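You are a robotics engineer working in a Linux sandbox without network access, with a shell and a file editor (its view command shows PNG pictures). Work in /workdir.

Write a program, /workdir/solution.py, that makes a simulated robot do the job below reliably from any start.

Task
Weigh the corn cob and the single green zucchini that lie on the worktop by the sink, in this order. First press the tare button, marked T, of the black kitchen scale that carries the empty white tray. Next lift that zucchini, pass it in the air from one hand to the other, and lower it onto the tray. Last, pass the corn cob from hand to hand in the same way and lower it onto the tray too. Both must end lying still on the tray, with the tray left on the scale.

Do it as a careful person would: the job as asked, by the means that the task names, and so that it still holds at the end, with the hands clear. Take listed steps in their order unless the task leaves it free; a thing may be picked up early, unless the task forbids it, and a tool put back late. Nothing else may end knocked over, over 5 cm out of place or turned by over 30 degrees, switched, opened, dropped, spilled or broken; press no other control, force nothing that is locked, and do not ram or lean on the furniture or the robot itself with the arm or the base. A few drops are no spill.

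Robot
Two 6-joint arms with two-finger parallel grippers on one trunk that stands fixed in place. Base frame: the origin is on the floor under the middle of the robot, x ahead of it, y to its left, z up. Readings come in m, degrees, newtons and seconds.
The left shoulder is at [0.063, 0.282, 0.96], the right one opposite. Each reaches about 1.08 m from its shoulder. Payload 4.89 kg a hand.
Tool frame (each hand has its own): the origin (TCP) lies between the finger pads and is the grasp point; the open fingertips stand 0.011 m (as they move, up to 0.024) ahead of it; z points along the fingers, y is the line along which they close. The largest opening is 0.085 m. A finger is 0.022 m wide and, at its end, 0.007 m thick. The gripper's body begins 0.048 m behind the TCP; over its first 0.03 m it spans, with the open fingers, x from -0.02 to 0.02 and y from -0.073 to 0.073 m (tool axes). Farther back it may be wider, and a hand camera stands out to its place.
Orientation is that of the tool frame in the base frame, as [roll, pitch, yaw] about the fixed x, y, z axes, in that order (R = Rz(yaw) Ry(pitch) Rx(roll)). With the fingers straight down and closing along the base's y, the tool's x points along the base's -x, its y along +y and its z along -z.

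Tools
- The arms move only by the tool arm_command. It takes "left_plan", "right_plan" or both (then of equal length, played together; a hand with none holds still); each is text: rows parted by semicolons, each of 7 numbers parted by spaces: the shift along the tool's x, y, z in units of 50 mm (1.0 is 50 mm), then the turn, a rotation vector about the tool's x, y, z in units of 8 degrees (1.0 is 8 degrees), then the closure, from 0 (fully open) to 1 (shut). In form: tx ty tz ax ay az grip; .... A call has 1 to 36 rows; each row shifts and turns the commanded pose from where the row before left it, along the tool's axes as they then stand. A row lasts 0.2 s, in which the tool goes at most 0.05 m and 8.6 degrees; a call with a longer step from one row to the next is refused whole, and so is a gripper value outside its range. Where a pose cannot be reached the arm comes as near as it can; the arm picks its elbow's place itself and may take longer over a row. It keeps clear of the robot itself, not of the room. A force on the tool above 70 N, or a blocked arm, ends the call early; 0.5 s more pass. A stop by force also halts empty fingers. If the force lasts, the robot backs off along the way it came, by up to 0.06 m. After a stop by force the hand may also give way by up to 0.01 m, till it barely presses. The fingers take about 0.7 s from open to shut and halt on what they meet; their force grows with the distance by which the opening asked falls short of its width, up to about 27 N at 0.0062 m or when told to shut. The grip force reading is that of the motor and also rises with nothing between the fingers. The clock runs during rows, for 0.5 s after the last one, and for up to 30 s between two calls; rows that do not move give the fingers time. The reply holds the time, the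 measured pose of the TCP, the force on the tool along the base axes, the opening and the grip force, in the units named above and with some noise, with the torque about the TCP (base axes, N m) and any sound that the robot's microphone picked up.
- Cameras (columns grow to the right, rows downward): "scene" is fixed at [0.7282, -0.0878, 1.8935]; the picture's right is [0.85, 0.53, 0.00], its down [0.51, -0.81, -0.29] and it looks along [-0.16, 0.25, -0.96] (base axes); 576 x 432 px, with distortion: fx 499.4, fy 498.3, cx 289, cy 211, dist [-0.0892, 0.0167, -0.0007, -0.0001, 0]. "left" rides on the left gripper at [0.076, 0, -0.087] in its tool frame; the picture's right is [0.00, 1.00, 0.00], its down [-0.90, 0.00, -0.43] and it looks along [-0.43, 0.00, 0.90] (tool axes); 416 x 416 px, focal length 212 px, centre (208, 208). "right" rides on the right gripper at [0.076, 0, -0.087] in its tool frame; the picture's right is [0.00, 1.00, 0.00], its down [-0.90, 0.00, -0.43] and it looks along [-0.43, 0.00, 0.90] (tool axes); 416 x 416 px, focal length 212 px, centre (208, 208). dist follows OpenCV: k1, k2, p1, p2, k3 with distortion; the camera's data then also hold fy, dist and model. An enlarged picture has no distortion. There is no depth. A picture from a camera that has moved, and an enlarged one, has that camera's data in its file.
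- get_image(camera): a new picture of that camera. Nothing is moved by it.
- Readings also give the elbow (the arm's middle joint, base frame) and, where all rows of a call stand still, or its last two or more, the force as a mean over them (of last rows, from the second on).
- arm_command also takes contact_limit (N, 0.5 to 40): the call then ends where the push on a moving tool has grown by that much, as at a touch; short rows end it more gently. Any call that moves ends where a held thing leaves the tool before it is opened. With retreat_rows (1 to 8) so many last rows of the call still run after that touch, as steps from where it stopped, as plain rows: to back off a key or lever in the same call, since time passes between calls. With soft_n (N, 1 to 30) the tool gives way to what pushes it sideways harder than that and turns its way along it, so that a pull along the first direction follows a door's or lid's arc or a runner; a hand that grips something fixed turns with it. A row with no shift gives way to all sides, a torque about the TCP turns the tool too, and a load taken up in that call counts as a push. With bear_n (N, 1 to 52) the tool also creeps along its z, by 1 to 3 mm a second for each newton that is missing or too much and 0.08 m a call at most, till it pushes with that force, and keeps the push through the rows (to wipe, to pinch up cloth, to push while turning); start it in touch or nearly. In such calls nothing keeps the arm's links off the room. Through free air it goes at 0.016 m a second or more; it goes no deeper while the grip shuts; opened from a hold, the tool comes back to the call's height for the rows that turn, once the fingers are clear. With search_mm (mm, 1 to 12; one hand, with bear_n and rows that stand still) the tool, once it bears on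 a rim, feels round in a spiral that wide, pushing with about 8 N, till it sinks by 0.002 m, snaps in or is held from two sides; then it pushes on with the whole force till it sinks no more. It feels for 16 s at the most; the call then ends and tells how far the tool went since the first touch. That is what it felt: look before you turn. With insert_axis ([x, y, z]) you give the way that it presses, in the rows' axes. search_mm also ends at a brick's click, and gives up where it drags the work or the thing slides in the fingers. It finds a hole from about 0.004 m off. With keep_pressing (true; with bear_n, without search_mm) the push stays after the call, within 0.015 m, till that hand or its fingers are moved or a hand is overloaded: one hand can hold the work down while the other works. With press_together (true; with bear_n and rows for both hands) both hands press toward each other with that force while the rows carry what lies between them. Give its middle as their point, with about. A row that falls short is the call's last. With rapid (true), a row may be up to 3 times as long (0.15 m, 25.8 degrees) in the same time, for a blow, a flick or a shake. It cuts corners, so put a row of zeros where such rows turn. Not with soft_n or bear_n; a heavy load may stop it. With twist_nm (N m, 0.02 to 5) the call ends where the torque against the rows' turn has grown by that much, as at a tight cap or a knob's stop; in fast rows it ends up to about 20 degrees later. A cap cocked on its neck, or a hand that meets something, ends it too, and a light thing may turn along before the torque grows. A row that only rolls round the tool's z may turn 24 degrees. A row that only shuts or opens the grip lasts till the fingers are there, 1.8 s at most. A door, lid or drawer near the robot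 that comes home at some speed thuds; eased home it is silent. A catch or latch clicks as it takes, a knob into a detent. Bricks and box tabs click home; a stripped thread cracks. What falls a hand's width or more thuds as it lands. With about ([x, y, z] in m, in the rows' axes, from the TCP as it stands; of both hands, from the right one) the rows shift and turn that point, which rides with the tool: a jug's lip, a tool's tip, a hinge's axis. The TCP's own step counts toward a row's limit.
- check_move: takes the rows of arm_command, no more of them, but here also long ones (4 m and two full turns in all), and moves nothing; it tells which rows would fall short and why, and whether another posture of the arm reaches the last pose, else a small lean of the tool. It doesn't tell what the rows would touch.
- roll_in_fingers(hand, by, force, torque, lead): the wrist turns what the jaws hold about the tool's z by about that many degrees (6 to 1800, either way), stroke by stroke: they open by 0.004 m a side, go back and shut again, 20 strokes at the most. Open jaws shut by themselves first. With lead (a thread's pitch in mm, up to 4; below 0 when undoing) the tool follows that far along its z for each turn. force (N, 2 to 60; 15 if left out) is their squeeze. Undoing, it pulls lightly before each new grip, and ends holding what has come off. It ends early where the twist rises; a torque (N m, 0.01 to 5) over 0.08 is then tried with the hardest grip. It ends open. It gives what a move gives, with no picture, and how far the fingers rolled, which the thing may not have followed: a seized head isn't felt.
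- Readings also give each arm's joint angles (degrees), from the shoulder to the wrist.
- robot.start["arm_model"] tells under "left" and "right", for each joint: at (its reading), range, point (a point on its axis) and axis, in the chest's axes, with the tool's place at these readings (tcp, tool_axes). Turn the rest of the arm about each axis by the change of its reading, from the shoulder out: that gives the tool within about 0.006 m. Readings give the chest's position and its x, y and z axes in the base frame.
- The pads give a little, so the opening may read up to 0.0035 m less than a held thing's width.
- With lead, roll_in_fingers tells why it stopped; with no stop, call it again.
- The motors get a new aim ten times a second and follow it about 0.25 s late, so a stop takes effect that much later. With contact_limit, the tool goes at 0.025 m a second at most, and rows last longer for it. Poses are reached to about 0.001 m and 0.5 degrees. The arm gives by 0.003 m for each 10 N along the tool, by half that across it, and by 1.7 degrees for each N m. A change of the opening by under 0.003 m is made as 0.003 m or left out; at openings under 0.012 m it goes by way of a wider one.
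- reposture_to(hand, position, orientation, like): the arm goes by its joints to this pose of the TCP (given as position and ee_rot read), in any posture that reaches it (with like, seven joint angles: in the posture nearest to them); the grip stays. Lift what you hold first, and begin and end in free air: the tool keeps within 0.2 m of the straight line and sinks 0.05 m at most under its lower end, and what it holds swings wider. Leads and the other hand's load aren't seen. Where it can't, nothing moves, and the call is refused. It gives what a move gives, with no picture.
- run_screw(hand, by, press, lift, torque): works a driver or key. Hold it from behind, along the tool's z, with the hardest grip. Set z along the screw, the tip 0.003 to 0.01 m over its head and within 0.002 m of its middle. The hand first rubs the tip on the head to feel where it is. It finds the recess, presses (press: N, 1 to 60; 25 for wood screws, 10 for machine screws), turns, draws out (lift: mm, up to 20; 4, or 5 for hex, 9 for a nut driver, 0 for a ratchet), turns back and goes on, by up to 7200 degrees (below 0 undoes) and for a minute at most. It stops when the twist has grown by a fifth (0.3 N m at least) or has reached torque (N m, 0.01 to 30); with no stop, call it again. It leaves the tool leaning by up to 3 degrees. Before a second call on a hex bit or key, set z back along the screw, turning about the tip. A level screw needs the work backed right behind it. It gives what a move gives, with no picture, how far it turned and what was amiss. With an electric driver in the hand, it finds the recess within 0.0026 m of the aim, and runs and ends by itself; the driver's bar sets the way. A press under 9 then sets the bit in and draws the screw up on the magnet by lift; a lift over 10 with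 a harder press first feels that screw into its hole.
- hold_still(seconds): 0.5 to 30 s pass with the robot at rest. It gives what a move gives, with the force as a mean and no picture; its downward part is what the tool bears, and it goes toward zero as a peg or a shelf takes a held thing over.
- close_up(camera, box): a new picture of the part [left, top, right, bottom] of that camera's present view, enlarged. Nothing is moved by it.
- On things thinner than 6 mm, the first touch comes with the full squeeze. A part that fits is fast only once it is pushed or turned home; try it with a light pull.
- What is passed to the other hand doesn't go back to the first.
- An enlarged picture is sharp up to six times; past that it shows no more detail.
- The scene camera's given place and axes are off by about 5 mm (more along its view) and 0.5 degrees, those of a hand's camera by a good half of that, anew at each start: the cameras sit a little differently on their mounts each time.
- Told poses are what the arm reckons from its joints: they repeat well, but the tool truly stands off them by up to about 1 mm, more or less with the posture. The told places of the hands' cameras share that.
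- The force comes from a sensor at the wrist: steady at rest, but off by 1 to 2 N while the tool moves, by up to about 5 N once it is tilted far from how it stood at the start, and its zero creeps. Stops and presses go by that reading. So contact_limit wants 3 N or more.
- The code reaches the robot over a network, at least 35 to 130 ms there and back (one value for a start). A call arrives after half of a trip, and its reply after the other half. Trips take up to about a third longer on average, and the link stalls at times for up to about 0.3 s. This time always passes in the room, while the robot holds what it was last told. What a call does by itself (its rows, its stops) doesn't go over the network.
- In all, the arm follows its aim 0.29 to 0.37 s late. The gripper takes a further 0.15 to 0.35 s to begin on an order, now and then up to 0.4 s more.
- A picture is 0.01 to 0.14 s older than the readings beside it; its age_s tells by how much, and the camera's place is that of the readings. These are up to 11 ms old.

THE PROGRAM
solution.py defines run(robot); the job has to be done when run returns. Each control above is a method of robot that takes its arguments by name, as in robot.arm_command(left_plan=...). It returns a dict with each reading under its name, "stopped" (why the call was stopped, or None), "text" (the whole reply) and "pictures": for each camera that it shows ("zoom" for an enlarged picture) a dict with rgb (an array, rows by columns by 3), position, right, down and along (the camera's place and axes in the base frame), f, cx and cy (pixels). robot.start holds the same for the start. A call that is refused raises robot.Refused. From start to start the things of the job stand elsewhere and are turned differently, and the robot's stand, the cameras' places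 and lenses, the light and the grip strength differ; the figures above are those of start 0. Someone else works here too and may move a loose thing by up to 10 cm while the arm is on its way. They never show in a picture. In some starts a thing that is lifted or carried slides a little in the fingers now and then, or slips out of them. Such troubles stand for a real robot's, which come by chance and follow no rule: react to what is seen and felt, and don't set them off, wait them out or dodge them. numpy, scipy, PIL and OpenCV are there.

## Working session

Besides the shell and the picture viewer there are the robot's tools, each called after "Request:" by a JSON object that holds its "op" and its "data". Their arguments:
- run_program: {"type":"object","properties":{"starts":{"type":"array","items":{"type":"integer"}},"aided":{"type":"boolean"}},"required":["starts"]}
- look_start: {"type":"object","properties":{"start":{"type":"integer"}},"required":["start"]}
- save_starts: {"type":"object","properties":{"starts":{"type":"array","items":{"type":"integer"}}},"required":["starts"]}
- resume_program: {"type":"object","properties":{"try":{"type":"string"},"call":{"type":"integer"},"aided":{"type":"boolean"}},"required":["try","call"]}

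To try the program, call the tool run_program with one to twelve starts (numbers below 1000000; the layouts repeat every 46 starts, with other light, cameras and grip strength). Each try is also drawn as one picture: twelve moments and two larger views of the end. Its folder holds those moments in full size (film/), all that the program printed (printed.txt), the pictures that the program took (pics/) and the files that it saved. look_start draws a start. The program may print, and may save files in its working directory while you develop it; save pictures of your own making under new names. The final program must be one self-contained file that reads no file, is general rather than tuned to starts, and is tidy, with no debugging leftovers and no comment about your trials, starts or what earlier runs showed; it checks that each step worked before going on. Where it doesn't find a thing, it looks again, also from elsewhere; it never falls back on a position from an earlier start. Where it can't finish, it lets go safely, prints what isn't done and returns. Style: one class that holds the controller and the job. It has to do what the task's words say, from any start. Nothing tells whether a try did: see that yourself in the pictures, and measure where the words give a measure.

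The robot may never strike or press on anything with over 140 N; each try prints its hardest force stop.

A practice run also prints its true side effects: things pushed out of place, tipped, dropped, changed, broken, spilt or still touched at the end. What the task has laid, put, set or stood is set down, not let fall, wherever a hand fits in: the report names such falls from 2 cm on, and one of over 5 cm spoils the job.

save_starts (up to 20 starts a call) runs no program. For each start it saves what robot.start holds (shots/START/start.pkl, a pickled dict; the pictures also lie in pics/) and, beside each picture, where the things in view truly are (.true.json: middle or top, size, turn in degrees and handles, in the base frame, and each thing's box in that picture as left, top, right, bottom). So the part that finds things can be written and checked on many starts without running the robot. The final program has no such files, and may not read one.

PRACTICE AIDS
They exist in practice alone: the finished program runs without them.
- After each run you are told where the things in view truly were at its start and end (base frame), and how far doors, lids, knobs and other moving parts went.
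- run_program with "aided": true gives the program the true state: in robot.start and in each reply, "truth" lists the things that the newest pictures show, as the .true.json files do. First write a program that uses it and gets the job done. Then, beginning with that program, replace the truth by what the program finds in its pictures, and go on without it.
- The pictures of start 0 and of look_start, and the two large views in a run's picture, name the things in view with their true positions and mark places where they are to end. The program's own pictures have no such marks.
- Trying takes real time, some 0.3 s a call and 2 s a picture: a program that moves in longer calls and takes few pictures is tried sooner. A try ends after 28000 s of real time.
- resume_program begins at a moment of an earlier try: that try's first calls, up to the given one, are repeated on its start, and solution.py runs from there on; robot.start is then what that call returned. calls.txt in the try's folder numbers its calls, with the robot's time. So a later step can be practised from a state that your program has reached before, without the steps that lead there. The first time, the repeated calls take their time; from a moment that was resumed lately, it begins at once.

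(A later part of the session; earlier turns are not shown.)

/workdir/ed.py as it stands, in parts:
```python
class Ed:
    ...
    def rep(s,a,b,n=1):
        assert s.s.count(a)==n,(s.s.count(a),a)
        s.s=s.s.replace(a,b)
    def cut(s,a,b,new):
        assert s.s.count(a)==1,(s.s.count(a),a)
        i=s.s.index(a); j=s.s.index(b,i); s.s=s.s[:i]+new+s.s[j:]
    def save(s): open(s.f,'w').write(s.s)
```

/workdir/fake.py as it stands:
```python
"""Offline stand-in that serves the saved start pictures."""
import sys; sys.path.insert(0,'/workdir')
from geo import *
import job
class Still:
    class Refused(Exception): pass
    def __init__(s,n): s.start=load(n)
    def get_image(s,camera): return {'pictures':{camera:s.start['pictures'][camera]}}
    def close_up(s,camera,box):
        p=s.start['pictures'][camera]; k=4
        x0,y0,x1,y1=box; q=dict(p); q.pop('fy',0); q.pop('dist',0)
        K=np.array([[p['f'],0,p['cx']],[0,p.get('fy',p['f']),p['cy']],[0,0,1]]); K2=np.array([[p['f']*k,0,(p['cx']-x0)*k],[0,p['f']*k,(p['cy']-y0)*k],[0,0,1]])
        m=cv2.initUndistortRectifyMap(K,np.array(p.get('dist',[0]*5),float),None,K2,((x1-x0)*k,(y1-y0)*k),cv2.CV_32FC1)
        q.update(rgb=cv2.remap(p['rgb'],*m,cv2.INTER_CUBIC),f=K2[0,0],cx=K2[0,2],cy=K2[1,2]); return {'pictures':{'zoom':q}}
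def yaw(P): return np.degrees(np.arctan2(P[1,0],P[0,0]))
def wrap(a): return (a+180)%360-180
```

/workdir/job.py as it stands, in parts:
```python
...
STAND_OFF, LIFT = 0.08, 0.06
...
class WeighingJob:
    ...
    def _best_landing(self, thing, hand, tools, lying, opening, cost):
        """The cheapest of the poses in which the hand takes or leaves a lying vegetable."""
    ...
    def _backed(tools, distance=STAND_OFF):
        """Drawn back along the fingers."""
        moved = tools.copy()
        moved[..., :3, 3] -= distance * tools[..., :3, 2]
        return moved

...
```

```bash
cd /workdir && sed -n 860,1400p job.py
```

```text
        return self._follow(hand, path, step, 5, **options)

    def _follow(self, hand, path, step, turn, **options):
        """Cuts a path, a function from 0..1 to poses, into rows; free moves start and end softly."""
        t = np.linspace(0, 1, 200)
        shifts, turns = self._steps(path(t))
        effort = np.maximum(norm(shifts, axis=1) / step, norm(turns, axis=1) / turn) + 1e-9
        effort = np.r_[0, np.cumsum(effort)]
        ease = 0 if options else 0.5
        share = np.linspace(0, 1, int(effort[-1] * (1 + ease)) + 3)[1:]
        share -= ease * np.sin(2 * np.pi * share) / (2 * np.pi)
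        poses = path(np.interp(np.r_[share, 1] * effort[-1], effort, t))
        stopped = any(self._send(hand, poses[first:first + MAX_ROWS], **options)
                      for first in range(0, len(poses), MAX_ROWS))
        self._check_hold()
        if not stopped and not self._is_near(self._tool(hand), self.aim[hand], 0.006, 4):
            self.aim[hand] = self._tool(hand)
            raise RuntimeError(f"the {hand} hand fell short of its goal")
        return stopped

    def _grip(self, hand, opening):
        if opening != self.opening[hand] or abs(self.readings[f"{hand}_finger_gap"] - opening) > 0.01:
            self.opening[hand] = opening
            self._send(hand, np.array([self.aim[hand]] * 3))

    def _send(self, hand, poses, **options):
        shifts, turns = self._steps(np.concatenate([self.aim[hand][None], poses]))
        closure = np.full(len(poses), 1 - self.opening[hand] / WIDE)
        rows = np.column_stack([shifts / ROW_SHIFT, turns / ROW_TURN, closure])
        plan = ";".join(" ".join(f"{value:.5f}" for value in row) for row in rows)
        reply = self._note(self.robot.arm_command(**{f"{hand}_plan": plan}, **options))
        self.aim[hand] = self._tool(hand) if reply["stopped"] else poses[-1]
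        return bool(reply["stopped"])

    @staticmethod
    def _steps(poses):
        """The shift and the turn from each pose to the next, along its own axes."""
        steps = inv(poses[:-1]) @ poses[1:]
        return steps[:, :3, 3], Rotation.from_matrix(steps[:, :3, :3]).as_rotvec(degrees=True)

    def _spheres_now(self, hand, with_load=True):
        tool = self._tool(hand)
        parts = [self._body(hand, tool, self.readings[f"{hand}_finger_gap"])]
        parts += [self._carry(tool @ thing.in_hand, thing.spheres)
                  for thing in self.things if with_load and thing.holder == hand]
        return np.vstack(parts)

    # ------------------------------------------------------------------ finding things

    def _survey(self, *needed):
        """With the hands out of the way, finds the scale, the tray, the vegetables and the clutter.
        What is needed and not seen is looked for again, then from the hands."""
        for hand in SIDE:
            self._rest(hand)
        for _ in range(2):
            view = self._look("scene")
            missing = [] if self._find_scale(view) else [None]
            for thing in self.things:
                thing.lying = None
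            for thing in self.things:
                if not self._find(thing, view) and any(thing is other for other in needed):
                    missing.append(thing)
            self._find_clutter(view)
            if not missing:
                return
        for x, y in ((0.80, 0.15), (0.80, -0.15), (0.85, 0.42), (0.85, -0.45), (1.0, 0), (0.65, 0)):
            hand = "left" if y > 0 else "right"
            self._travel(hand, self._plan_look(hand, np.array([x, y, WORKTOP]), (0, 0, 1)))
            view = self._look(hand)
            missing = [thing for thing in missing
                       if not (self._find(thing, view) if thing else self._find_scale(view))]
            self._rest(hand)
            if not missing:
                return
        raise RuntimeError(f"the {missing[0].name if missing[0] else 'scale'} cannot be found")

    def _find_scale(self, view):
        """Finds the black panel with its display and T, then the tray's rim behind it."""
        def panel(x, y):
            body = self._outline(np.stack([x, y], axis=-1), (0.024, SCALE_HALF[1]))
            display = (abs(x) < DISPLAY_HALF[0]) & (abs(y) < DISPLAY_HALF[1])
            return ((body < -0.002) & ~display, 1), (display, -0.5), (abs(body - 0.012) < 0.005, -0.5)

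        def rim(x, y):
            edge = self._outline(np.stack([x, y], axis=-1), TRAY_HALF) + 0.002
            return (abs(edge) < 0.0015, 1), (abs(abs(edge) - 0.005) < 0.0015, -1)

        darkness = np.clip((-0.7 - view.light) / 0.3, -1, 1)
        guess, score = self._match(view, darkness, self._pose(*WORK_CENTRE, SCALE_TOP), WORK_HALF,
                                   panel, 0.11, np.arange(-90, 90, 5))
        if score < 0.8:
            return False
        corners = self._carry(guess, np.array([(x, y, 0) for x in (-0.1, 0.1) for y in (-0.1, 0.1)]))
        try:
            self.scale, _ = self._read_panel(self._enlarge(view, corners), guess)
        except RuntimeError:
            return False
        tray, score = self._match(
            view, view.light + view.blue, self.scale @ self._pose(x=TRAY_MIDDLE, z=TRAY_RIM),
            (0.07, 0.07), rim, 0.17, np.arange(-24, 25, 1.5), cell=0.0015)
        self.tray = self._pose(z=-TRAY_RIM) @ tray
        return score > 0.04

    def _read_panel(self, view, guess):
        """The scale's pose from its display and T, and whether the display shows one digit only."""
        cell = 0.0005
        frame = self._pose(z=SCALE_TOP + 0.001 - guess[2, 3]) @ guess
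        places, grey = self._lay_flat(view, view.rgb[..., 1], frame, (0.05, 0.11), cell)
        panel = grey[(abs(places[..., 0]) < 0.018) & (abs(places[..., 1]) < 0.07)]
        level = cv2.threshold(panel.astype(np.uint8), 0, 255, cv2.THRESH_OTSU)[0]
        bright = (grey > level).astype(np.uint8)
        contours, family = cv2.findContours(bright, cv2.RETR_CCOMP, cv2.CHAIN_APPROX_NONE)
        patches = []
        for contour, relatives in zip(contours, family[0] if contours else ()):
            if relatives[3] < 0:
                outline = places[contour[:, 0, 1], contour[:, 0, 0], :2].astype(np.float32)
                middle, size, _ = cv2.minAreaRect(outline)
                patches.append((np.array(middle), np.sort(size)))
        displays = [middle for middle, size in patches if abs(size / 2 - DISPLAY_HALF).max() < 0.003]
        marks = [(abs(norm(middle - display) + BUTTON_Y), display, middle)
                 for display in displays for middle, size in patches
                 if 0.004 < size[0] and size[1] < 0.014 and abs(middle[0] - display[0]) < 0.012]
        if not marks or min(mark[0] for mark in marks) > 0.005:
            raise RuntimeError("the display and the T were not made out")
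        _, display, button = min(marks, key=lambda mark: mark[0])
        eye = (inv(frame) @ [*view.position, 1])[:3]
        button = button + (eye[:2] - button) * (BUTTON_TOP - frame[2, 3]) / eye[2]
        yaw = np.degrees(np.arctan2(button[0] - display[0], display[1] - button[1]))
        frame = frame @ self._pose(*button, yaw=yaw) @ self._pose(y=-BUTTON_Y)
        places, grey = self._lay_flat(view, view.rgb[..., 1], frame, (0.009, 0.0265), cell)
        ink = places[0, (grey < 0.5 * level + 0.5 * np.percentile(grey, 80)).mean(axis=0) > 0.08, 1]
        return self._pose(z=-frame[2, 3]) @ frame, len(ink) > 0 and np.ptp(ink) < 0.032

    def _find(self, thing, view, near=None):
        """Finds a lying vegetable, anywhere on the worktop or within a shove of a pose."""
        def outline(x, y):
            along = np.clip(x, thing.coloured_from + 0.008, thing.stations[-1] - 0.008)
            edge = np.hypot(x - along, y) - np.interp(along, thing.stations, thing.radii)
            return (edge < -0.003, 0.5), (abs(edge - 0.010) < 0.005, -0.5)

        evidence, scorer = self._evidence(thing, view), self._scorer(thing, [view])
        centre, half = (WORK_CENTRE, WORK_HALF) if near is None else (near[:2, 3], (0.13, 0.13))
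        for _ in range(3):
            guess, _ = self._match(view, evidence, self._pose(*centre, WORKTOP + 0.03), half,
                                   outline, 0.135, np.arange(0, 360, 10))
            turned = guess @ self._pose(x=thing.coloured_from + thing.stations[-1], yaw=180)
            starts = [pose @ self._pose(y=y) for pose in (guess, turned) for y in (-0.01, 0, 0.01)]
            starts += [] if near is None else [near]
            starts = [(*pose[:2, 3], np.degrees(np.arctan2(pose[1, 0], pose[0, 0]))) for pose in starts]
            lying = self._resting(thing, *self._fit(
                lambda p, blur: scorer(self._resting(thing, *p), blur), starts, (0.008, 0.008, 6)))
            if self._likeness(thing, view, lying) > (0.65 if near is None else 0.55):
                thing.lying = lying
                return True
            evidence[self._covered(view, self._carry(guess, thing.spheres))] = -0.5
        return False

    def _track(self, thing):
        """Measures, with both hands' cameras, how the vegetable sits between the pads."""
        _, _, thing.in_hand = self._fit_seat(thing, SIDE)

    def _check_seat(self, thing):
        """If the hand's own camera shows that the vegetable has slid, has the other hand look."""
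        before, after, _ = self._fit_seat(thing, [thing.holder])
        if after - before > 0.1:
            self._watch(thing)

    def _watch(self, thing):
        hand, tool = OTHER[thing.holder], self._tool(thing.holder)
        self._travel(hand, self._plan_look(hand, (tool @ thing.in_hand)[:3, 3], tool[:3, 1]))
        self._track(thing)
        self._rest(hand)

    def _fit_seat(self, thing, cameras):
        """How well the pictures agree with the known seat and with the best one, and that seat.
        Between the pads the vegetable can slide along itself, sink and swivel."""
        self._check_hold()
        tool = self._tool(thing.holder)
        scorer = self._scorer(thing, [self._look(camera) for camera in cameras])

        def seat(change):
            return self._pose(z=change[1], pitch=change[2]) @ thing.in_hand @ self._pose(x=change[0])

        def score(change, blur):
            surprise = np.log1p(np.square(np.divide(change, (0.006, 0.003, 6))).sum())
            return scorer(tool @ seat(change), blur) - 0.01 * surprise

        starts = np.column_stack(self._grid((0, -0.015, 0.015), (0, 0.008), range(-75, 76, 15)))
        change = self._fit(score, starts, (0.005, 0.003, 5))
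        slight = zip(*self._grid((-0.003, 0, 0.003), (-0.002, 0, 0.002), (-3, 0, 3)))
        return max(score(near, BLURS[1]) for near in slight), score(change, BLURS[1]), seat(change)

    def _find_clutter(self, view):
        """Whatever else is coloured or dark on the worktop, as columns that fit its outline."""
        shade = view.light - cv2.blur(view.light, (61, 61))
        mask = ((view.blue < -0.3) | (view.green > 0.3) | (shade < -0.55)) & ~view.hidden
        mask = mask.astype(np.uint8)
        known = [(self._carry(thing.lying, thing.spheres + (0, 0, 0, 0.006)))
                 for thing in self.things if thing.lying is not None]
        for spheres in known:
            mask[self._covered(view, spheres)] = 0
        mask = cv2.morphologyEx(mask, cv2.MORPH_OPEN, np.ones((3, 3)))
        mask = cv2.morphologyEx(mask, cv2.MORPH_CLOSE, np.ones((9, 9)))
        columns, points = True, [self.bumps]
        for height in np.arange(0.015, CLUTTER_HEIGHT + 0.001, 0.01):
            frame = self._pose(*WORK_CENTRE, WORKTOP + height)
            places, inside = self._lay_flat(view, mask, frame, np.subtract(WORK_HALF, (0.06, 0)), 0.005)
            places = places + frame[:3, 3]
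            if columns is True:
                columns = cv2.dilate((self._floor_height(places[..., :2]) > WORKTOP).astype(np.uint8),
                                     np.ones((7, 7))) == 0
            columns &= inside > 0.5
            points.append(places[columns])
        points = np.vstack(points)
        self.clutter = cKDTree(points) if len(points) else None

    def _calibrate(self, hand):
        """Corrects the hand camera's place by where it sees its own two finger pads."""
        view, tool = self._look(hand), self._tool(hand)
        face, tip = self.readings[f"{hand}_finger_gap"] / 2, self._finger_tip(WIDE)
        corners = ((0.011, tip - 0.037), (0.011, tip - 0.003), (0.010, tip - 0.001), (0.008, tip))
        pad = np.array([(sign * x, y, z) for x, z in corners for sign in (1, -1)
                        for y in (face, face + 0.001)])
        tones = self._blurred(-view.light)

        def score(shift, blur):
            pads = [self._hull(view, self._carry(tool, pad * (1, sign, 1) + shift)) for sign in (1, -1)]
            return np.nansum([self._contrasts(tones[blur], hull, blur) for hull in pads])

        starts = [(x, y, 0) for x in (-0.004, 0, 0.004) for y in (-0.004, 0, 0.004)]
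        shift = self._fit(score, starts, (0.002, 0.002, 0.002))
        if norm(shift) < 0.012:
            self.camera_shift[hand] -= shift

    # ------------------------------------------------------------------ pictures

    def _look(self, camera):
        """A new picture, with the robot masked and colours measured against the worktop's."""
        view = self._view(camera, self.robot.get_image(camera=camera)["pictures"][camera])
        robot = np.vstack([self._spheres_now(hand, with_load=False) for hand in SIDE])
        view.hidden = self._covered(view, robot + (0, 0, 0, 0.002))
        smooth = np.log(cv2.GaussianBlur(view.rgb, (0, 0), 0.8) + 4)
        frame = self._pose(0.88, -0.1, WORKTOP)
        places, colours = self._lay_flat(view, smooth, frame, (0.25, 0.45), 0.006)
        _, seen = self._lay_flat(view, ~view.hidden, frame, (0.25, 0.45), 0.006)
        bare = (seen > 0.99) & (self._floor_height(places[..., :2] + frame[:2, 3]) == WORKTOP)
        white = np.median(colours[bare] if bare.sum() > 200 else smooth[~view.hidden], axis=0)
        red, view.light, blue = np.moveaxis(smooth - white, -1, 0)
        view.green, view.blue = view.light - red, blue - (red + view.light) / 2
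        glint = cv2.getStructuringElement(cv2.MORPH_ELLIPSE, (7, 7))
        view.matt = cv2.morphologyEx(np.ascontiguousarray(view.light), cv2.MORPH_OPEN, glint)
        return view

    def _enlarge(self, view, points):
        pixels = np.clip(self._project(view, points), 0, view.rgb.shape[1::-1])
        box = [int(value) for value in (*pixels.min(axis=0), *pixels.max(axis=0))]
        return self._view(view.camera, self.robot.close_up(camera=view.camera, box=box)["pictures"]["zoom"])

    def _view(self, camera, picture):
        shift = self.camera_shift[camera]
        if camera in SIDE:
            shift = self._tool(camera)[:3, :3] @ shift
        return SimpleNamespace(
            camera=camera, rgb=np.asarray(picture["rgb"], np.float32),
            position=np.asarray(picture["position"]) + shift,
            axes=np.array([picture["right"], picture["down"], picture["along"]]),
            focal=np.array([picture["f"], picture.get("fy", picture["f"])]),
            centre=np.array([picture["cx"], picture["cy"]]) - 0.5,
            distortion=picture.get("dist", (0, 0, 0, 0, 0)))

    @staticmethod
    def _project(view, points):
        local = (points - view.position) @ view.axes.T
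        x, y = np.moveaxis(np.clip(local[..., :2] / np.maximum(local[..., 2:], 0.005), -9, 9), -1, 0)
        k1, k2, p1, p2, k3 = view.distortion
        square = np.minimum(x * x + y * y, 1)
        bulge = 1 + square * (k1 + square * (k2 + square * k3))
        return view.centre + view.focal * np.stack(
            [x * bulge + 2 * p1 * x * y + p2 * (square + 2 * x * x),
             y * bulge + 2 * p2 * x * y + p1 * (square + 2 * y * y)], axis=-1)

    def _lay_flat(self, view, image, frame, half, cell):
        """Resamples an image on the frame's x-y plane: the places in that frame, and the values."""
        x, y = (np.arange(-round(h / cell), round(h / cell) + 1) * cell for h in half)
        places = np.stack(np.meshgrid(x, y, [0.0], indexing="ij"), axis=-1)[:, :, 0]
        pixels = self._project(view, self._carry(frame, places)).astype(np.float32)
        return places, cv2.remap(image.astype(np.float32), pixels, None, cv2.INTER_LINEAR)

    def _covered(self, view, spheres):
        """The pixels that the spheres cover."""
        mask = np.zeros(view.rgb.shape[:2], np.uint8)
        angles = np.linspace(0, 2 * np.pi, 16, endpoint=False)
        for *centre, radius in spheres:
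            ray = centre - view.position
            distance = norm(ray)
            if distance > radius + 0.005 and ray @ view.axes[2] > 0.3 * radius:
                across = np.linalg.svd(ray[None])[2][1:]
                ring = np.column_stack([np.cos(angles), np.sin(angles)]) @ across
                ring = centre + ring * radius * distance / np.sqrt(distance ** 2 - radius ** 2)
                cv2.fillConvexPoly(mask, cv2.convexHull(self._project(view, ring).astype(np.int32)), 1)
        return mask > 0

    @staticmethod
    def _evidence(thing, view):
        """For each pixel, from -1 to 1, whether it has the vegetable's colour; 0 where unknown."""
        if thing.name == "zucchini":
            green = cv2.GaussianBlur(view.green, (0, 0), 1.5)
            evidence = np.clip((-0.7 - view.matt + 2 * np.clip(green, 0, 0.15)) / 0.25, -1, 1)
            evidence *= np.where(evidence > 0, np.interp(green, (0, 0.06, 0.35, 0.45), (0.3, 1, 1, -1)), 1)
        else:
            evidence = np.clip((-0.6 - view.blue) / 0.3, -1, 1)
            evidence *= np.where(evidence < 0, np.interp(view.light, (-1.1, -0.8), (0, 1)), 1)
        return np.where(view.hidden, 0, evidence).astype(np.float32)

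    @staticmethod
    def _tone(thing, view):
        """The quality in which the vegetable stands out: darkness or yellowness; NaN where hidden."""
        return np.where(view.hidden, np.nan, -view.matt if thing.name == "zucchini" else -view.blue)

    def _scorer(self, thing, views):
        """A function that tells how well a pose of the vegetable agrees with the pictures: by the
        colour inside its outline, and by the contrast across it."""
        cues = []
        for view in views:
            evidence = self._evidence(thing, view)
            sums = np.cumsum(np.maximum(evidence, evidence / 2), axis=1)
            cues.append((view, sums, self._blurred(self._tone(thing, view))))
        area = {}

        def score(pose, blur):
            total = 0
            for view, sums, tones in cues:
                whole, coloured = (self._hull(view, self._carry(pose, points))
                                   for points in (thing.skin, thing.coloured))
                size = area.setdefault(view.camera, max(cv2.contourArea(coloured), 1))
                total += 0.3 * self._sum_inside(sums, coloured) / size
                total += np.nan_to_num(self._contrasts(tones[blur], whole, blur)).mean()
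            return total

        return score

    @staticmethod
    def _blurred(tone):
        """The picture for each blur that a fit goes through; NaN marks what is hidden."""
        known = np.isfinite(tone)
        tones = {}
        for blur in BLURS:
            sums, shares = (cv2.GaussianBlur(part.astype(np.float32), (0, 0), blur / 3)
                            for part in (np.nan_to_num(tone), known))
            tones[blur] = np.where(known, sums / np.maximum(shares, 0.01), np.nan).astype(np.float32)
        return tones

    def _hull(self, view, points):
        return cv2.convexHull(self._project(view, points).astype(np.float32))[:, 0]

    @staticmethod
    def _contrasts(tone, hull, reach):
        """All round an outline, from -1 to 1: how much higher the tone is inside than outside."""
        ring = np.vstack([hull, hull[:1]])
        run = np.r_[0, np.cumsum(norm(np.diff(ring, axis=0), axis=1))]
        marks = np.linspace(0, run[-1], 121)
        ring = np.column_stack([np.interp(marks, run, ring[:, 0]), np.interp(marks, run, ring[:, 1])])
        steps = np.diff(ring, axis=0)
        middles, out = ring[:-1] + steps / 2, steps[:, ::-1] * (reach, -reach) / max(marks[1], 1e-6)
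        inner, outer = cv2.remap(tone, np.float32([middles - out, middles + out]), None,
                                 cv2.INTER_LINEAR, borderValue=np.nan)
        return np.tanh((inner - outer) / 0.3)

    def _likeness(self, thing, view, pose):
        """Up to 1: how well the colour fills the outline at this pose, and how sharply it ends."""
        hull = self._hull(view, self._carry(pose, thing.coloured * 0.9))
        inside = cv2.fillConvexPoly(np.zeros(view.hidden.shape, np.uint8), np.int32(hull), 1) > 0
        inside &= ~view.hidden
        contrasts = self._contrasts(self._blurred(self._tone(thing, view))[BLURS[1]],
                                    self._hull(view, self._carry(pose, thing.skin)), BLURS[1])
        if inside.sum() <= 0.4 * cv2.contourArea(hull) or np.isfinite(contrasts).mean() < 0.3:
            return 0
        return np.sqrt(max(self._evidence(thing, view)[inside].mean(), 0) * max(np.nanmean(contrasts), 0))

    def _match(self, view, image, frame, half, pattern, reach, yaws, cell=0.003):
        """Slides and turns a pattern of weighted regions over a plane; the best pose and score."""
        margin = round(reach / cell)
        places, flat = self._lay_flat(view, image, frame, np.add(half, margin * cell), cell)
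        x, y = np.mgrid[-margin:margin + 1, -margin:margin + 1] * cell
        best, best_score = None, -np.inf
        for yaw in yaws:
            cos, sin = np.cos(np.radians(yaw)), np.sin(np.radians(yaw))
            kernel = sum(weight * region / region.sum()
                         for region, weight in pattern(cos * x + sin * y, cos * y - sin * x))
            scores = cv2.matchTemplate(flat, kernel.astype(np.float32), cv2.TM_CCORR)
            _, score, _, (column, row) = cv2.minMaxLoc(scores)
            if score > best_score:
                best, best_score = self._pose(*places[row + margin, column + margin], yaw=yaw), score
        return frame @ best, best_score

    def _fit(self, score, starts, steps):
        """Climbs from the best few starts to the highest score, in ever finer steps and blurs."""
        def climb(parameters):
            for blur, size in zip(np.repeat(BLURS, 2), (1, 0.5, 0.5, 0.25, 0.25, 0.1)):
                best = score(parameters, blur)
                for _ in range(12):
                    trials = parameters + size * moves
                    scores = [score(trial, blur) for trial in trials]
                    if max(scores) <= best:
                        break
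                    best, parameters = max(scores), trials[np.argmax(scores)]
            return best, parameters

        moves = np.column_stack(self._grid(*[(-step, 0, step) for step in steps]))
        moves = moves[np.isin(np.count_nonzero(moves, axis=1), (1, 2))]
        starts = sorted(np.array(starts, float), key=lambda start: -score(start, BLURS[0]))
        return max(map(climb, starts[:4]), key=lambda result: result[0])[1]

    @staticmethod
    def _sum_inside(table, hull):
        """The sum of an image inside a convex outline, from its running sums along rows."""
        hull = np.roll(hull, -hull[:, 1].argmin(), axis=0)
        bottom = hull[:, 1].argmax()
        rows = np.arange(max(np.ceil(hull[0, 1]), 0), min(hull[bottom, 1], len(table) - 1)).astype(int)
        sums = []
        for chain in (hull[:bottom + 1], np.vstack([hull[:1], hull[:bottom - 1:-1]])):
            columns = np.clip(np.interp(rows, chain[:, 1], chain[:, 0]) - 0.5, 0, table.shape[1] - 1.001)
            whole, part = columns.astype(int), columns % 1
            sums.append((table[rows, whole] * (1 - part) + table[rows, whole + 1] * part).sum())
        return sums[0] - sums[1]


def run(robot):
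    WeighingJob(robot).work()
```

```bash
cd /workdir && cat dev.py && cat kin.py && cat ed.py && cat tmp/ev.py && ls runs | tail -20
```

```text
"""Practice harness: records calls, compares the vision with the truth, optionally uses the truth."""
import sys,pickle,time,copy; sys.path.insert(0,'/workdir')
import numpy as np, job
from numpy.linalg import inv
import builtins
LOG=None
def print(*a):
    builtins.print(*a,file=LOG,flush=True)
def both(*a):
    builtins.print(*a); print(*a)
job.print=both
W=job.WeighingJob; P=W._pose
def yaw(V): return np.degrees(np.arctan2(V[1,0],V[0,0]))
def wrap(a): return (a+180)%360-180
class Rec:
    def __init__(s,r): s.r=r; s.start=r.start; s.Refused=r.Refused; s.n=0; s.truth={}; s.t=0
    def __getattr__(s,k):
        def f(**a):
            s.n+=1; r=getattr(s.r,k)(**a); s.t=r.get('time',s.t)
            if r.get('pictures'): s.truth={t['name']:t for t in r.get('truth',[])}
            extra=[l for l in r['text'].splitlines() if not l.startswith(('time','left_','right_','chest','left joints','right joints','hardest press','stops so far'))] if k=='arm_command' else []
            if extra:
                h='left' if 'left_plan' in a else 'right'
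                print(f'  [{s.n} t{s.t}]',h,r[h+'_position'],r[h+'_wrist_force'],r[h+'_finger_gap'],' / '.join(e[:90] for e in extra))
            return r
        return f
def true_pitch(t):
    L,w,_=t['size']; ext=t['foot_top_z'][1]-t['foot_top_z'][0]; ct=abs(np.cos(np.radians(t['tilt'])))
    p=np.radians(np.arange(0,min(t['tilt'],180-t['tilt'])+0.01,0.25)); cr=np.clip(ct/np.cos(p),0,1)
    e=L*np.sin(p)+w*np.cos(p)*(cr+np.sqrt(1-cr**2))
    ok=np.nonzero(e>=ext-0.0005)[0]
    return np.degrees(p[ok[0]] if len(ok) else p[e.argmax()])
def true_pose(t,like):
    c=[P(*t['centre'],pitch=sg*true_pitch(t),yaw=t['yaw']) for sg in (1,-1)]
    return max(c,key=lambda V:abs(V[:3,0]@like[:3,0]))
class Dev(W):
    USE=False
    def __init__(s,r): s.data=[]; s.seen=[]; s.truths=[]; super().__init__(r)
    def _look(s,c):
        v=super()._look(c); s.seen.append(v); s.truths.append(s.robot.truth); v.n=s.robot.n; return v
    def pack(s,v): return dict(camera=v.camera,rgb=v.rgb.astype(np.uint8),position=v.position,axes=v.axes,focal=v.focal,centre=v.centre,distortion=v.distortion,n=getattr(v,'n',0))
    def ctx(s): return dict(readings={k:v for k,v in s.readings.items() if k not in('pictures','text','truth','arm_model')},scale=s.scale,tray=s.tray,things=copy.deepcopy([(t.lying,t.holder,t.in_hand) for t in s.things]))
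    def _calibrate(s,h):
        super()._calibrate(h); print('  cal',h,(s.camera_shift[h]*1000).round(1))
    def _read_panel(s,v,g):
        s.data.append(dict(kind='panel',views=[s.pack(v)],guess=g))
        r=super()._read_panel(v,g); t=s.robot.truth.get('kitchen scale tare button')
        if t: print('  panel',v.camera,(((r[0]@[0,-0.055,0,1])[:2]-t['centre'][:2])*1000).round(1),round(yaw(r[0]),1),r[1])
        return r
    def _find(s,t,v,near=None):
        tr=s.truths[-1].get(t.name); c=s.ctx(); f=super()._find(t,v,near)
        s.data.append(dict(kind='find',name=t.name,views=[s.pack(v)],near=near,truth=tr,**c))
        if tr:
            print(f'  find[{v.n}]',v.camera,t.name,tr['centre'],tr['yaw'],tr['tilt'],'err',*((((t.lying[:3,3]-tr['centre'])*1000).round(),round(wrap(yaw(t.lying)-tr['yaw']))) if f else ('NOT FOUND',)))
        else: print(f'  find[{v.n}]',v.camera,t.name,*((t.lying[:3,3].round(3).tolist(),round(yaw(t.lying))) if f else ('NOT FOUND',)))
        return f
    def _fit_seat(s,t,cams):
        c=s.ctx(); old=t.in_hand; a,b,new=super()._fit_seat(t,cams); tool=s._tool(t.holder); k=len(cams)
        tr=next((x[t.name] for x in s.truths[-k:] if t.name in x),None)
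        s.data.append(dict(kind='track',name=t.name,views=[s.pack(v) for v in s.seen[-k:]],truth=tr,**c))
        pit=lambda H:np.degrees(np.arctan2(H[2,0],H[0,0]))
        if tr:
            H=inv(tool)@true_pose(tr,tool@(new if k>1 else old))
            print(f'  track[{s.robot.n}]',k,t.holder,'gain %.2f'%(b-a),'gap',s.readings[t.holder+'_finger_gap'],'true-prior',((H-old)[:3,3]*1000).round(),round(wrap(pit(H)-pit(old))),'err',((new-H)[:3,3]*1000).round(),round(wrap(pit(new)-pit(H))),'skew',round(np.degrees(H[1,0])))
        else: print(f'  track[{s.robot.n}]',k,t.holder,'gain %.2f'%(b-a),'change',((new-old)[:3,3]*1000).round(),round(wrap(pit(new)-pit(old))))
        return a,b,new
def go(robot,use):
    global LOG; LOG=open('log.txt','w')
    Dev.USE=use; J=Dev(Rec(robot))
    try: J.work()
    finally: pickle.dump(J.data,open('data.pkl','wb'))
"""Kinematic stand-in robot with true perception, for testing the planners offline."""
import sys,time,io,contextlib; sys.path.insert(0,'/workdir')
from fake import *
from scipy.spatial.transform import Rotation as Rot
from scipy.spatial import cKDTree
import warnings; warnings.filterwarnings('ignore',message='Gimbal')
W=job.WeighingJob; P=W._pose
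class Kin:
    class Refused(Exception): pass
    def __init__(s,n,shove=None):
        s.start=load(n); s.T=truth(n); s.tool={h:P(*s.start[h+'_position'],*s.start[h+'_ee_rot']) for h in job.SIDE}
        s.gap={h:0.085 for h in job.SIDE}; s.t=0; s.held={}; s.trace=[]
        s.veg={k:P(*s.T[k]['centre'],yaw=s.T[k]['yaw']) for k in ('zucchini','corn cob')}
        if shove: shove(s)
    def reply(s,stopped=None):
        r={'stopped':stopped,'text':''}
        for h in job.SIDE:
            r[h+'_position']=s.tool[h][:3,3].tolist(); r[h+'_ee_rot']=Rot.from_matrix(s.tool[h][:3,:3]).as_euler('xyz',degrees=True).tolist(); r[h+'_finger_gap']=s.gap[h]
            r[h+'_joint angles']=np.insert(W._joints_for(h,s.tool[h]),2,0)
        return r
    def hold_still(s,seconds): return s.reply()
    def arm_command(s,left_plan=None,right_plan=None,contact_limit=None):
        h='left' if left_plan else 'right'; rows=np.array([r.split() for r in (left_plan or right_plan).split(';')],float); s.t+=0.5
        assert len(rows)<=36
        for r in rows:
            assert np.linalg.norm(r[:3])<=1.0 and np.linalg.norm(r[3:6])*8<=8.6,r
            M=np.eye(4); M[:3,3]=r[:3]*0.05; M[:3,:3]=Rot.from_rotvec(r[3:6]*8,degrees=True).as_matrix(); q0=W._joints_for(h,s.tool[h]); s.tool[h]=s.tool[h]@M; s.t+=0.2
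            q=W._joints_for(h,s.tool[h])
            if np.isnan(q).any() or abs(q-q0).max()>40 or abs(q[5])>175: print('!!BAD JOINTS',h,q0.round(),q.round())
            want=0.085*(1-r[6]); s.gap[h]=want
            for k in s.veg:
                if (h,k) in s.held:
                    if want>0.05: del s.held[h,k]
                    else: s.veg[k]=s.tool[h]@s.held[h,k]; s.gap[h]=0.043; s.trace.append((k,*s.veg[k][:3,3]))
                    if contact_limit and s.veg[k][2,3]<0.954: return s.reply('touch')
                elif want<0.01 and np.linalg.norm(s.veg[k][:3,3]-s.tool[h][:3,3])<0.06 and not contact_limit and not abs(rows[:,:6]).max()>1e-4:
                    s.held[h,k]=np.linalg.inv(s.tool[h])@s.veg[k]; s.gap[h]=0.043
            if contact_limit and s.gap[h]<0.01 and s.tool[h][2,3]<0.954: return s.reply('touch')
        return s.reply()
def clutter(T):
    tr=np.array(T['corn tray']['centre']); pts=[]
    b=P(tr[0]-0.087,tr[1]-0.359,0.91,yaw=10)
    for x in np.arange(-0.08,0.081,0.005):
        for y in np.arange(-0.03,0.031,0.005):
            for z in np.arange(0.015,0.086,0.01):
                if (x/0.085)**4+(y/(0.034 if z<0.05 else 0.022))**4<1: pts.append((b@[x,y,z,1])[:3])
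    return np.array(pts)
class TJ(W):
    def _calibrate(s,h): pass
    def _look(s,c): return None
    def _read_panel(s,v,g): return s.scale,True
    def _survey(s,*n):
        for h in job.SIDE: s._rest(h)
        c=s.robot.T['corn tray']['centre']; s.tray=P(c[0],c[1]); s.scale=P(c[0]-0.126,c[1]); s.clutter=cKDTree(np.vstack([clutter(s.robot.T),s.bumps]))
        for t in s.things: s._find(t,None)
    def _find(s,t,v,near=None):
        V=s.robot.veg[t.name]; t.lying=s._resting(t,V[0,3],V[1,3],yaw(V)); return True
    def _track(s,t,c): s._check_hold()
    def _cheapest(s,*a,**k):
        r=W._cheapest(*a,**k); s.last=r[1]; return r
    def _plan_pick(s,t,h):
        t0=time.time(); r=super()._plan_pick(t,h)
        if len(h)>1: print('pick',r.hand[0],desc(t.lying,r.tool),'op',r.opening,'el%.0f'%s._joints_for(r.hand,r.tool)[2],'c%.1f'%s._best_landing(t,r.hand,r.tool[None],t.lying[None],np.array([r.opening]),np.zeros(1))[1],'%.1fs'%(time.time()-t0))
        return r
    def _plan_meeting(s,t):
        t0=time.time(); r=super()._plan_meeting(t); V=r.giver@t.in_hand
        print('meet',V[:3,3].round(2),'yaw%.0f'%yaw(V),'turn%.0f'%np.degrees(np.arctan2(r.turn[2,1],r.turn[1,1])),'c%.1f'%s.last,'%.1fs'%(time.time()-t0)); return r
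    def _plan_placing(s,t,h,*a):
        t0=time.time(); r=super()._plan_placing(t,h,*a)
        V=r@t.in_hand; print('put',(V[:3,3]-s.tray[:3,3]).round(3),'yaw%.0f'%yaw(V),desc(V,r),'el%.0f'%s._joints_for(h,r)[2],'c%.1f'%s.last,'%.1fs'%(time.time()-t0))
        return r
def desc(V,tool):
    H=np.linalg.inv(V)@tool; z=H[:3,2]; d=np.hypot(H[1,3],H[2,3])/np.hypot(z[1],z[2]); s=H[0,3]+d*z[0]
    return 's%.0f d%.0f lean%.0f roll%.0f skew%.0f cam%s'%(s*1000,d*1000,np.degrees(np.arcsin(-z[0]*np.sign(s))),np.degrees(np.arcsin(tool[2,1])),np.degrees(np.arcsin(H[0,1])),'O' if H[0,0]*s>0 else 'I')
def one(n,shove=None):
    R=Kin(n,shove); b=io.StringIO(); t0=time.time()
    with contextlib.redirect_stdout(b): TJ(R).work()
    L=[l for l in b.getvalue().splitlines() if not l.startswith('The ')]
    return f'== {n} T{R.t:.0f} cpu{time.time()-t0:.0f} zmax {max([t[3] for t in R.trace]+[0]):.2f} xmin {min([t[1] for t in R.trace]+[9]):.2f}\n  '+'\n  '.join(L)
if __name__=='__main__':
    for n in map(int,sys.argv[1:]): print(one(n),flush=True)
class Ed:
    def __init__(s,f='job.py'): s.f=f; s.s=open(f).read()
    def rep(s,a,b,n=1):
        assert s.s.count(a)==n,(s.s.count(a),a)
        s.s=s.s.replace(a,b)
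    def cut(s,a,b,new):
        assert s.s.count(a)==1,(s.s.count(a),a)
        i=s.s.index(a); j=s.s.index(b,i); s.s=s.s[:i]+new+s.s[j:]
    def save(s): open(s.f,'w').write(s.s)
"""Lists slides (true - prior) and shoves in run logs."""
import sys,re,glob
for f in sorted(sum((glob.glob(f'runs/{p}*/log.txt') for p in sys.argv[1:]),[])):
    last={}
    for l in open(f):
        m=re.search(r'true-prior \[(.*?)\] (-?\d+)',l)
        if m:
            v=[float(x) for x in m[1].split()]
            if max(abs(v[0]),abs(v[2]))>3 or abs(int(m[2]))>4: print(f.split('/')[1],l.strip())
            last={}
        m=re.search(r'find\[(\d+)\] (\w+) (zucchini|corn cob) \[(.*?)\]',l)
        if m:
            v=[float(x) for x in m[4].split(',')]
            if m[3] in last and max(abs(a-b) for a,b in zip(v,last[m[3]]))>0.004: print(f.split('/')[1],'MOVED from',last[m[3]],l.strip())
            last[m[3]]=v
009_start13
009_start14
009_start15
009_start16
009_start17
009_start18
009_start19
009_start20
009_start21
009_start22
009_start23
010_start24
010_start25
010_start26
010_start27
010_start28
010_start29
010_start49
010_start51
010_start52
```

```bash
cd /workdir && cat evalv.py && cat replay.py && cat runs/010_start52/log.txt | cut -c1-220 | head -150
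```

```text
"""Offline check of _find and _track on recorded pictures."""
import sys,glob,time; sys.path.insert(0,'/workdir')
from replay import *
import dev
from multiprocessing import Pool
np.set_printoptions(precision=1,suppress=True,linewidth=160)
cv2.setNumThreads(1)
pit=lambda H:np.degrees(np.arctan2(H[2,0],H[0,0]))
def finds(f):
    out=[]; seen=set()
    for i,d in enumerate(pickle.load(open(f,'rb'))):
        if d['kind']!='find' or not d['truth']: continue
        tr=d['truth']; cam=d['views'][0]['camera']; key=(cam,d['name'],tuple(tr['centre']))
        if (d['views'][0]['n']<8) or key in seen: continue
        seen.add(key)
        J=Re(d); t=J.thing; v=J._look(cam); lk=[]
        o=J._likeness; J._likeness=lambda *a:(lk.append(o(*a)),lk[-1])[1]
        ok=J._find(t,v,d['near']); T=P(*tr['centre'],yaw=tr['yaw'])
        e=np.r_[(inv(T)@t.lying)[:3,3]*1000,dev.wrap(dev.yaw(t.lying)-tr['yaw'])] if ok else np.full(4,np.nan)
        out.append((f.split('/')[1],i,cam=='scene',d['name'][0],e,max(lk)))
    return out
def tracks(f):
    out=[]; rng=np.random.default_rng(1)
    for i,d in enumerate(pickle.load(open(f,'rb'))):
        if d['kind']!='track' or not d['truth']: continue
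        J=Re(d); t=J.thing; tool=J._tool(t.holder); H=inv(tool)@dev.true_pose(d['truth'],tool@t.in_hand)
        if PERT: t.in_hand=P(z=rng.uniform(-.005,.005)*PERT,pitch=rng.uniform(-12,12)*PERT)@t.in_hand@P(x=rng.uniform(-.01,.01)*PERT)
        cams=[v['camera'] for v in d['views']][:NV]
        t0=time.process_time(); t.in_hand=J._fit_seat(t,cams)[2]; dt=time.process_time()-t0
        e=np.r_[(inv(H)@t.in_hand)[0,3]*1000,(H[:3,0]@[0,0,-1]*(t.in_hand-H)[0,3]+H[0,0]*(t.in_hand-H)[2,3])*1000*np.sign(H[0,0]),dev.wrap(pit(t.in_hand)-pit(H))*np.sign(H[0,0])]
        out.append((f.split('/')[1],i,len(d['views']),d['name'][0],e,dt))
    return out
if __name__=='__main__':
    mode=sys.argv[1]; PERT=float(sys.argv[2]); NV=2
    import os; V=int(os.environ.get('V',6))
    files=sorted(sum((glob.glob(f'runs/{p}*/data.pkl') for p in sys.argv[3:]),[]))
    with Pool(2) as p: R=sum(p.map(finds if mode=='find' else tracks,files),[])
    for k in sorted({(r[2],r[3]) for r in R}):
        S=[r for r in R if (r[2],r[3])==k]; E=np.array([r[4] for r in S])
        print(k,len(S),'bad',sum(not (abs(r[4])<((5,4,5,4) if mode=='find' else (7,6,7))).all() for r in S),'mean',np.nanmean(E,0),'sd',np.nanstd(E,0),'max',np.nanmax(abs(E),0),'x',np.round(np.percentile([r[5] for r in S],[0,10,50,100]),2).tolist())
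        lim=(5,4,5,4) if mode=='find' else (7,6,7)
        bad=[r for r in S if not (abs(r[4])<lim).all()]
        if mode=='find': print('   low',[(r[0],r[1],round(float(r[5]),2)) for r in sorted(S,key=lambda r:r[5])[:5]],'flip',[r[:2] for r in S if abs(r[4][3])>90])
        for r in bad[:V]: print('    ',r[0],r[1],r[4],round(r[5],2))
"""Rebuilds a controller and its views from a record in data.pkl."""
import sys,pickle; sys.path.insert(0,'/workdir')
import numpy as np, cv2, job
from numpy.linalg import inv,norm
from types import SimpleNamespace
W=job.WeighingJob; P=W._pose
class R:
    class Refused(Exception): pass
class Re(W):
    def __init__(s,d):
        r=R(); r.start=d['readings']; s.d=d
        r.get_image=lambda camera:{'pictures':{camera:next(v for v in d['views'] if v['camera']==camera)}}
        super().__init__(r); s.scale,s.tray=d['scale'],d['tray']
        for t,(l,h,i) in zip(s.things,d['things']): t.lying,t.holder,t.in_hand=l,h,i
        s.thing=next(t for t in s.things if t.name==d['name'])
    def _view(s,camera,p):
        v=SimpleNamespace(**p); v.rgb=v.rgb.astype(np.float32); return v
def outline(J,im,v,t,pose,col,k=1):
    px=J._project(v,J._carry(pose,t.skin)); h=cv2.convexHull(((px+0.5)*k*16).astype(np.int32))
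    cv2.polylines(im,[h],True,col,1,cv2.LINE_AA,4)
  cal left [0.5 2.5 1.5]
  cal right [-0.5  2.2 -1.2]
  panel scene [-5.7  3.5] 0.1 False
  find[5] scene zucchini [1.055, 0.185, 0.933] -90.0 0 err [-8.  2. -1.] 0
  find[5] scene corn cob [1.068, -0.169, 0.933] 169.0 2 err [-5.  6.  0.] 2
  panel left [ 1.2 -0.4] 0.7 False
  [11 t19.5] left [0.7658, 0.0209, 0.9527] [-0.1, 0.3, 2.6] 0.0 heard: click / stopped in row 13 (left hand): the force on the tool changed by as much as was asked; the 
  panel left [ 1.1 -0.4] 0.6 True
The scale is tared.
  panel scene [ 1.3 -0.2] 0.3 True
  find[18] scene zucchini [1.055, 0.185, 0.933] -90.0 0 err [-1. -2. -1.] 0
  find[18] scene corn cob [1.068, -0.169, 0.933] 169.0 2 err [1. 2. 0.] 2
  find[21] left zucchini [1.055, 0.185, 0.933] -90.0 0 err [ 1.  4. -1.] 177
  find[23] left zucchini [1.055, 0.185, 0.933] -90.0 0 err [ 0. -3. -1.] -1
  find[25] left zucchini [1.055, 0.185, 0.933] -90.0 0 err [ 0. -6. -1.] -4
  find[27] left zucchini [1.055, 0.185, 0.933] -90.0 0 err [ 0. -3. -1.] -2
  find[30] left zucchini [1.055, 0.185, 0.933] -90.0 0 err [ 1. -2. -1.] 0
  find[32] left zucchini [1.055, 0.185, 0.933] -90.0 0 err [ 1. -1. -1.] 0
  track[38] 1 left gain -0.00 gap 0.0408 true-prior [0. 1. 1.] 3 err [-0. -1.  0.] -3 skew 2
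  track[42] 2 left gain 0.01 gap 0.0408 true-prior [-0.  0.  1.] 3 err [ 1. -0.  2.] 2 skew 2
  track[49] 2 right gain 0.04 gap 0.042 true-prior [ 2.  1. -1.] 7 err [-1. -1.  1.] -2 skew 0
The zucchini has passed from the left hand to the right.
  track[52] 1 right gain -0.00 gap 0.042 true-prior [ 1.  1. -1.] -2 err [ 1. -1.  5.] 8 skew -1
  [55 t117.9] right [0.8912, -0.0177, 0.9591] [0.0, -0.2, 1.5] 0.042 stopped in row 12 (right hand): the force on the tool changed by as much as was asked; the
  panel scene [ 1.3 -0.2] 0.3 False
  find[61] scene zucchini [0.907, -0.009, 0.952] -136.0 63 err [-0. -0.  1.] 0
  find[61] scene corn cob [1.068, -0.169, 0.933] 169.0 2 err [1. 2. 0.] 2
The zucchini lies on the tray.
  panel scene [ 1.3 -0.2] 0.3 False
  find[63] scene zucchini [0.907, -0.009, 0.952] -136.0 63 err [-0. -0.  1.] 0
  find[63] scene corn cob [1.068, -0.169, 0.933] 169.0 2 err [1. 2. 0.] 2
  find[66] right corn cob [1.068, -0.169, 0.933] 169.0 2 err [-1. -1.  0.] -1
  track[72] 1 right gain 0.03 gap 0.0452 true-prior [-0. -1.  0.] 1 err [-1.  1. -1.] 1 skew -1
  track[76] 2 right gain 0.04 gap 0.0452 true-prior [-1. -0.  0.] 1 err [-0.  0.  0.] 0 skew -1
  track[83] 2 left gain 0.03 gap 0.0472 true-prior [3. 0. 1.] 0 err [-7. -0. 14.] -7 skew -1
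The corn cob has passed from the right hand to the left.
  track[87] 1 left gain 0.02 gap 0.0472 true-prior [ 5. -1. -9.] -11 err [-24.   1.  10.] -5 skew 4
  [90 t202.1] left [0.872, 0.0772, 0.9733] [0.1, 0.2, -2.0] 0.0472 stopped in row 13 (left hand): the force on the tool changed by as much as was asked; the 
  panel scene [ 1.3 -0.2] 0.3 False
  find[96] scene zucchini [0.907, -0.009, 0.952] -136.0 63 err [-0. -0.  1.] 0
  find[96] scene corn cob [0.884, 0.094, 0.955] 57.0 46 err [-1. -3. -1.] -1
The corn cob lies on the tray.
  panel scene [ 1.3 -0.2] 0.3 False
  find[99] scene zucchini [0.907, -0.009, 0.952] -136.0 63 err [-0. -0.  1.] 0
  find[99] scene corn cob [0.884, 0.094, 0.955] 57.0 46 err [-0. -3. -1.] -1
Done: the zucchini and the corn cob lie still on the tared scale's tray.
```

```bash
cd /workdir && cp job.py tmp/job_v2.py && python - <<'E'
from ed import Ed
e=Ed()
e.rep("blur) - 0.01 * surprise","blur) - TUNE * surprise")
e.rep("BLURS = (4.0, 2.4, 1.4)","BLURS = (4.0, 2.4, 1.4)\nimport os; TUNE=float(os.environ.get('TUNE',0.01))")
e.rep("""            turn = Rotation.from_matrix(self.aim[hand][:3, :3].T @ tools[:, :3, :3]).magnitude()
            best, total = self._best_landing(thing, hand, tools, lying, opening, cost + 0.3 * turn)
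""","""            at_hand = self._is_near(self.aim[hand], self._backed(tools), *CLOSE_BY)
            effort = self._angle_between(self.aim[hand], tools) / 200 + 5 * ~at_hand
            best, total = self._best_landing(thing, hand, tools, lying, opening, cost + effort)
""")
e.rep("self._backed(plan.tool), 0.025, 25):","self._backed(plan.tool), *CLOSE_BY):")
e.rep("STAND_OFF, LIFT = 0.08, 0.06\n","STAND_OFF, LIFT = 0.08, 0.06\nCLOSE_BY = 0.025, 25\n")
e.cut("""    @staticmethod
    def _is_near(""","""    @staticmethod
    def _joints_for(""",'''    @staticmethod
    def _angle_between(first, second):
        trace = (first[..., :3, :3] * second[..., :3, :3]).sum(axis=(-1, -2))
        return np.degrees(np.arccos(np.clip((trace - 1) / 2, -1, 1)))

    def _is_near(self, first, second, distance, angle):
        return ((norm(first[..., :3, 3] - second[..., :3, 3], axis=-1) < distance)
                & (self._angle_between(first, second) < angle))

''')
e.save()
E
export OMP_NUM_THREADS=1; for T in 0.01 0.025; do for p in 0 1.5; do echo T $T p $p; TUNE=$T V=0 python evalv.py track $p 009 010 | grep '^(2'; done; done
```

```text
T 0.01 p 0
(2, 'c') 43 bad 3 mean [-0.4  1.1 -0. ] sd [1.7 3.  2.4] max [ 6.1 16.   7.9] x [0.44, 0.46, 0.55, 0.63]
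(2, 'z') 47 bad 3 mean [-0.7  0.3 -4. ] sd [ 3.   1.4 44.9] max [ 12.2   4.2 179.3] x [0.45, 0.47, 0.54, 0.66]
T 0.01 p 1.5
(2, 'c') 43 bad 2 mean [-0.3  0.7  0.2] sd [1.9 1.9 2. ] max [6.4 6.1 7.4] x [0.44, 0.49, 0.55, 0.82]
(2, 'z') 47 bad 5 mean [-0.7  0.9  3.2] sd [ 3.4  2.9 43.3] max [ 15.4  15.9 179.6] x [0.46, 0.51, 0.57, 0.72]
T 0.025 p 0
(2, 'c') 43 bad 2 mean [-0.3  0.5  0.4] sd [1.9 1.8 2. ] max [6.1 6.9 7.9] x [0.46, 0.49, 0.58, 0.69]
(2, 'z') 47 bad 3 mean [-0.8  0.3 -4.1] sd [ 3.1  1.4 45. ] max [ 12.2   4.  179.3] x [0.46, 0.5, 0.58, 0.7]
T 0.025 p 1.5
(2, 'c') 43 bad 2 mean [-0.3  0.5  0.4] sd [1.9 1.9 2. ] max [6.4 6.1 7.4] x [0.51, 0.53, 0.61, 0.72]
(2, 'z') 47 bad 5 mean [-0.4  0.7 -3.9] sd [ 3.3  1.9 44.1] max [ 15.    7.4 179.6] x [0.52, 0.54, 0.62, 0.76]
```

```bash
cd /workdir && export OMP_NUM_THREADS=1; for T in 0.04; do for p in 0 1.5 3; do echo T $T p $p; TUNE=$T V=6 python evalv.py track $p 009 010 | grep -A7 '^(2'; done; done; TUNE=0.025 V=6 python evalv.py track 3 009 010 | grep -A7 '^(2'
```

```text
T 0.04 p 0
(2, 'c') 43 bad 2 mean [-0.3  0.3  0.3] sd [1.8 1.7 1.6] max [6.1 6.9 7.4] x [0.51, 0.54, 0.61, 0.76]
     009_start14 23 [ 0.1 -1.4  7.4] 0.71
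     010_start51 23 [-2.2  6.9 -3.6] 0.57
(2, 'z') 47 bad 3 mean [-0.7  0.2 -4.1] sd [ 3.1  1.3 44.9] max [ 12.2   4.  179.3] x [0.5, 0.55, 0.62, 0.72]
     010_start27 10 [ -12.2   -2.2 -177.1] 0.62
     010_start27 11 [  -9.8   -0.7 -178.8] 0.61
     010_start27 13 [ -7.9   0.8 179.3] 0.58
T 0.04 p 1.5
(2, 'c') 43 bad 2 mean [-0.2  0.6  0.4] sd [1.9 1.9 2. ] max [6.4 6.1 7.4] x [0.51, 0.56, 0.63, 0.84]
     009_start14 23 [-0.1 -1.3  7.4] 0.63
     010_start51 23 [-1.9  6.1 -4.1] 0.62
(2, 'z') 47 bad 5 mean [-0.6  0.7 -4. ] sd [ 3.2  1.9 44.2] max [ 13.6   7.2 179.6] x [0.49, 0.56, 0.64, 0.78]
     009_start20 11 [2.3 7.2 5.1] 0.67
     010_start27 10 [ -13.6    3.3 -167.6] 0.59
     010_start27 11 [  -9.6   -0.6 -179.6] 0.57
     010_start27 13 [ -7.6   1.  179.2] 0.55
     010_start49 10 [-0.5  6.2 -1.3] 0.75
T 0.04 p 3
(2, 'c') 43 bad 4 mean [0.1 1.2 0.5] sd [2.5 3.  2.7] max [ 7.4 11.9 10.6] x [0.53, 0.57, 0.66, 0.79]
     009_start13 24 [ 0.8  9.4 -7. ] 0.66
     009_start14 23 [-0.1 -1.3  7.7] 0.66
     009_start19 24 [ 7.4 11.9 10.6] 0.66
     010_start51 23 [-1.9  9.4 -1.9] 0.79
(2, 'z') 47 bad 7 mean [-0.9  1.  -4.2] sd [ 3.4  2.8 44. ] max [ 16.1  11.3 179.9] x [0.53, 0.58, 0.66, 0.83]
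     009_start18 11 [ 2.   4.4 -7.4] 0.68
     009_start20 11 [ -0.7  11.3 -12.1] 0.6
     010_start26 11 [ 3.6  5.8 -9.8] 0.62
     010_start27 10 [ -16.1    3.9 -164.1] 0.56
     010_start27 11 [  -9.3   -0.5 -179.9] 0.69
     010_start27 13 [ -7.9   1.  178.9] 0.53
(2, 'c') 43 bad 4 mean [0.  1.1 0.5] sd [2.4 3.  2.7] max [ 7.4 11.9 10.6] x [0.51, 0.58, 0.65, 0.82]
     009_start13 24 [ 0.8  8.3 -6.3] 0.6
     009_start14 23 [-0.1 -1.3  7.7] 0.68
     009_start19 24 [ 7.4 11.9 10.6] 0.66
     010_start51 23 [-1.9  9.4 -1.9] 0.82
(2, 'z') 47 bad 6 mean [-1.   1.  -4.1] sd [ 3.3  2.7 44. ] max [ 16.1  12.  179.9] x [0.53, 0.59, 0.66, 0.95]
     009_start18 11 [ 2.1  3.7 -7.9] 0.65
     009_start20 11 [ -0.3  12.  -13.4] 0.58
     010_start27 10 [ -16.1    3.9 -164.1] 0.58
     010_start27 11 [  -9.3   -0.5 -179.9] 0.67
     010_start27 13 [ -7.9   1.  178.9] 0.53
     010_start49 10 [-2.8 10.2  6. ] 0.59
```

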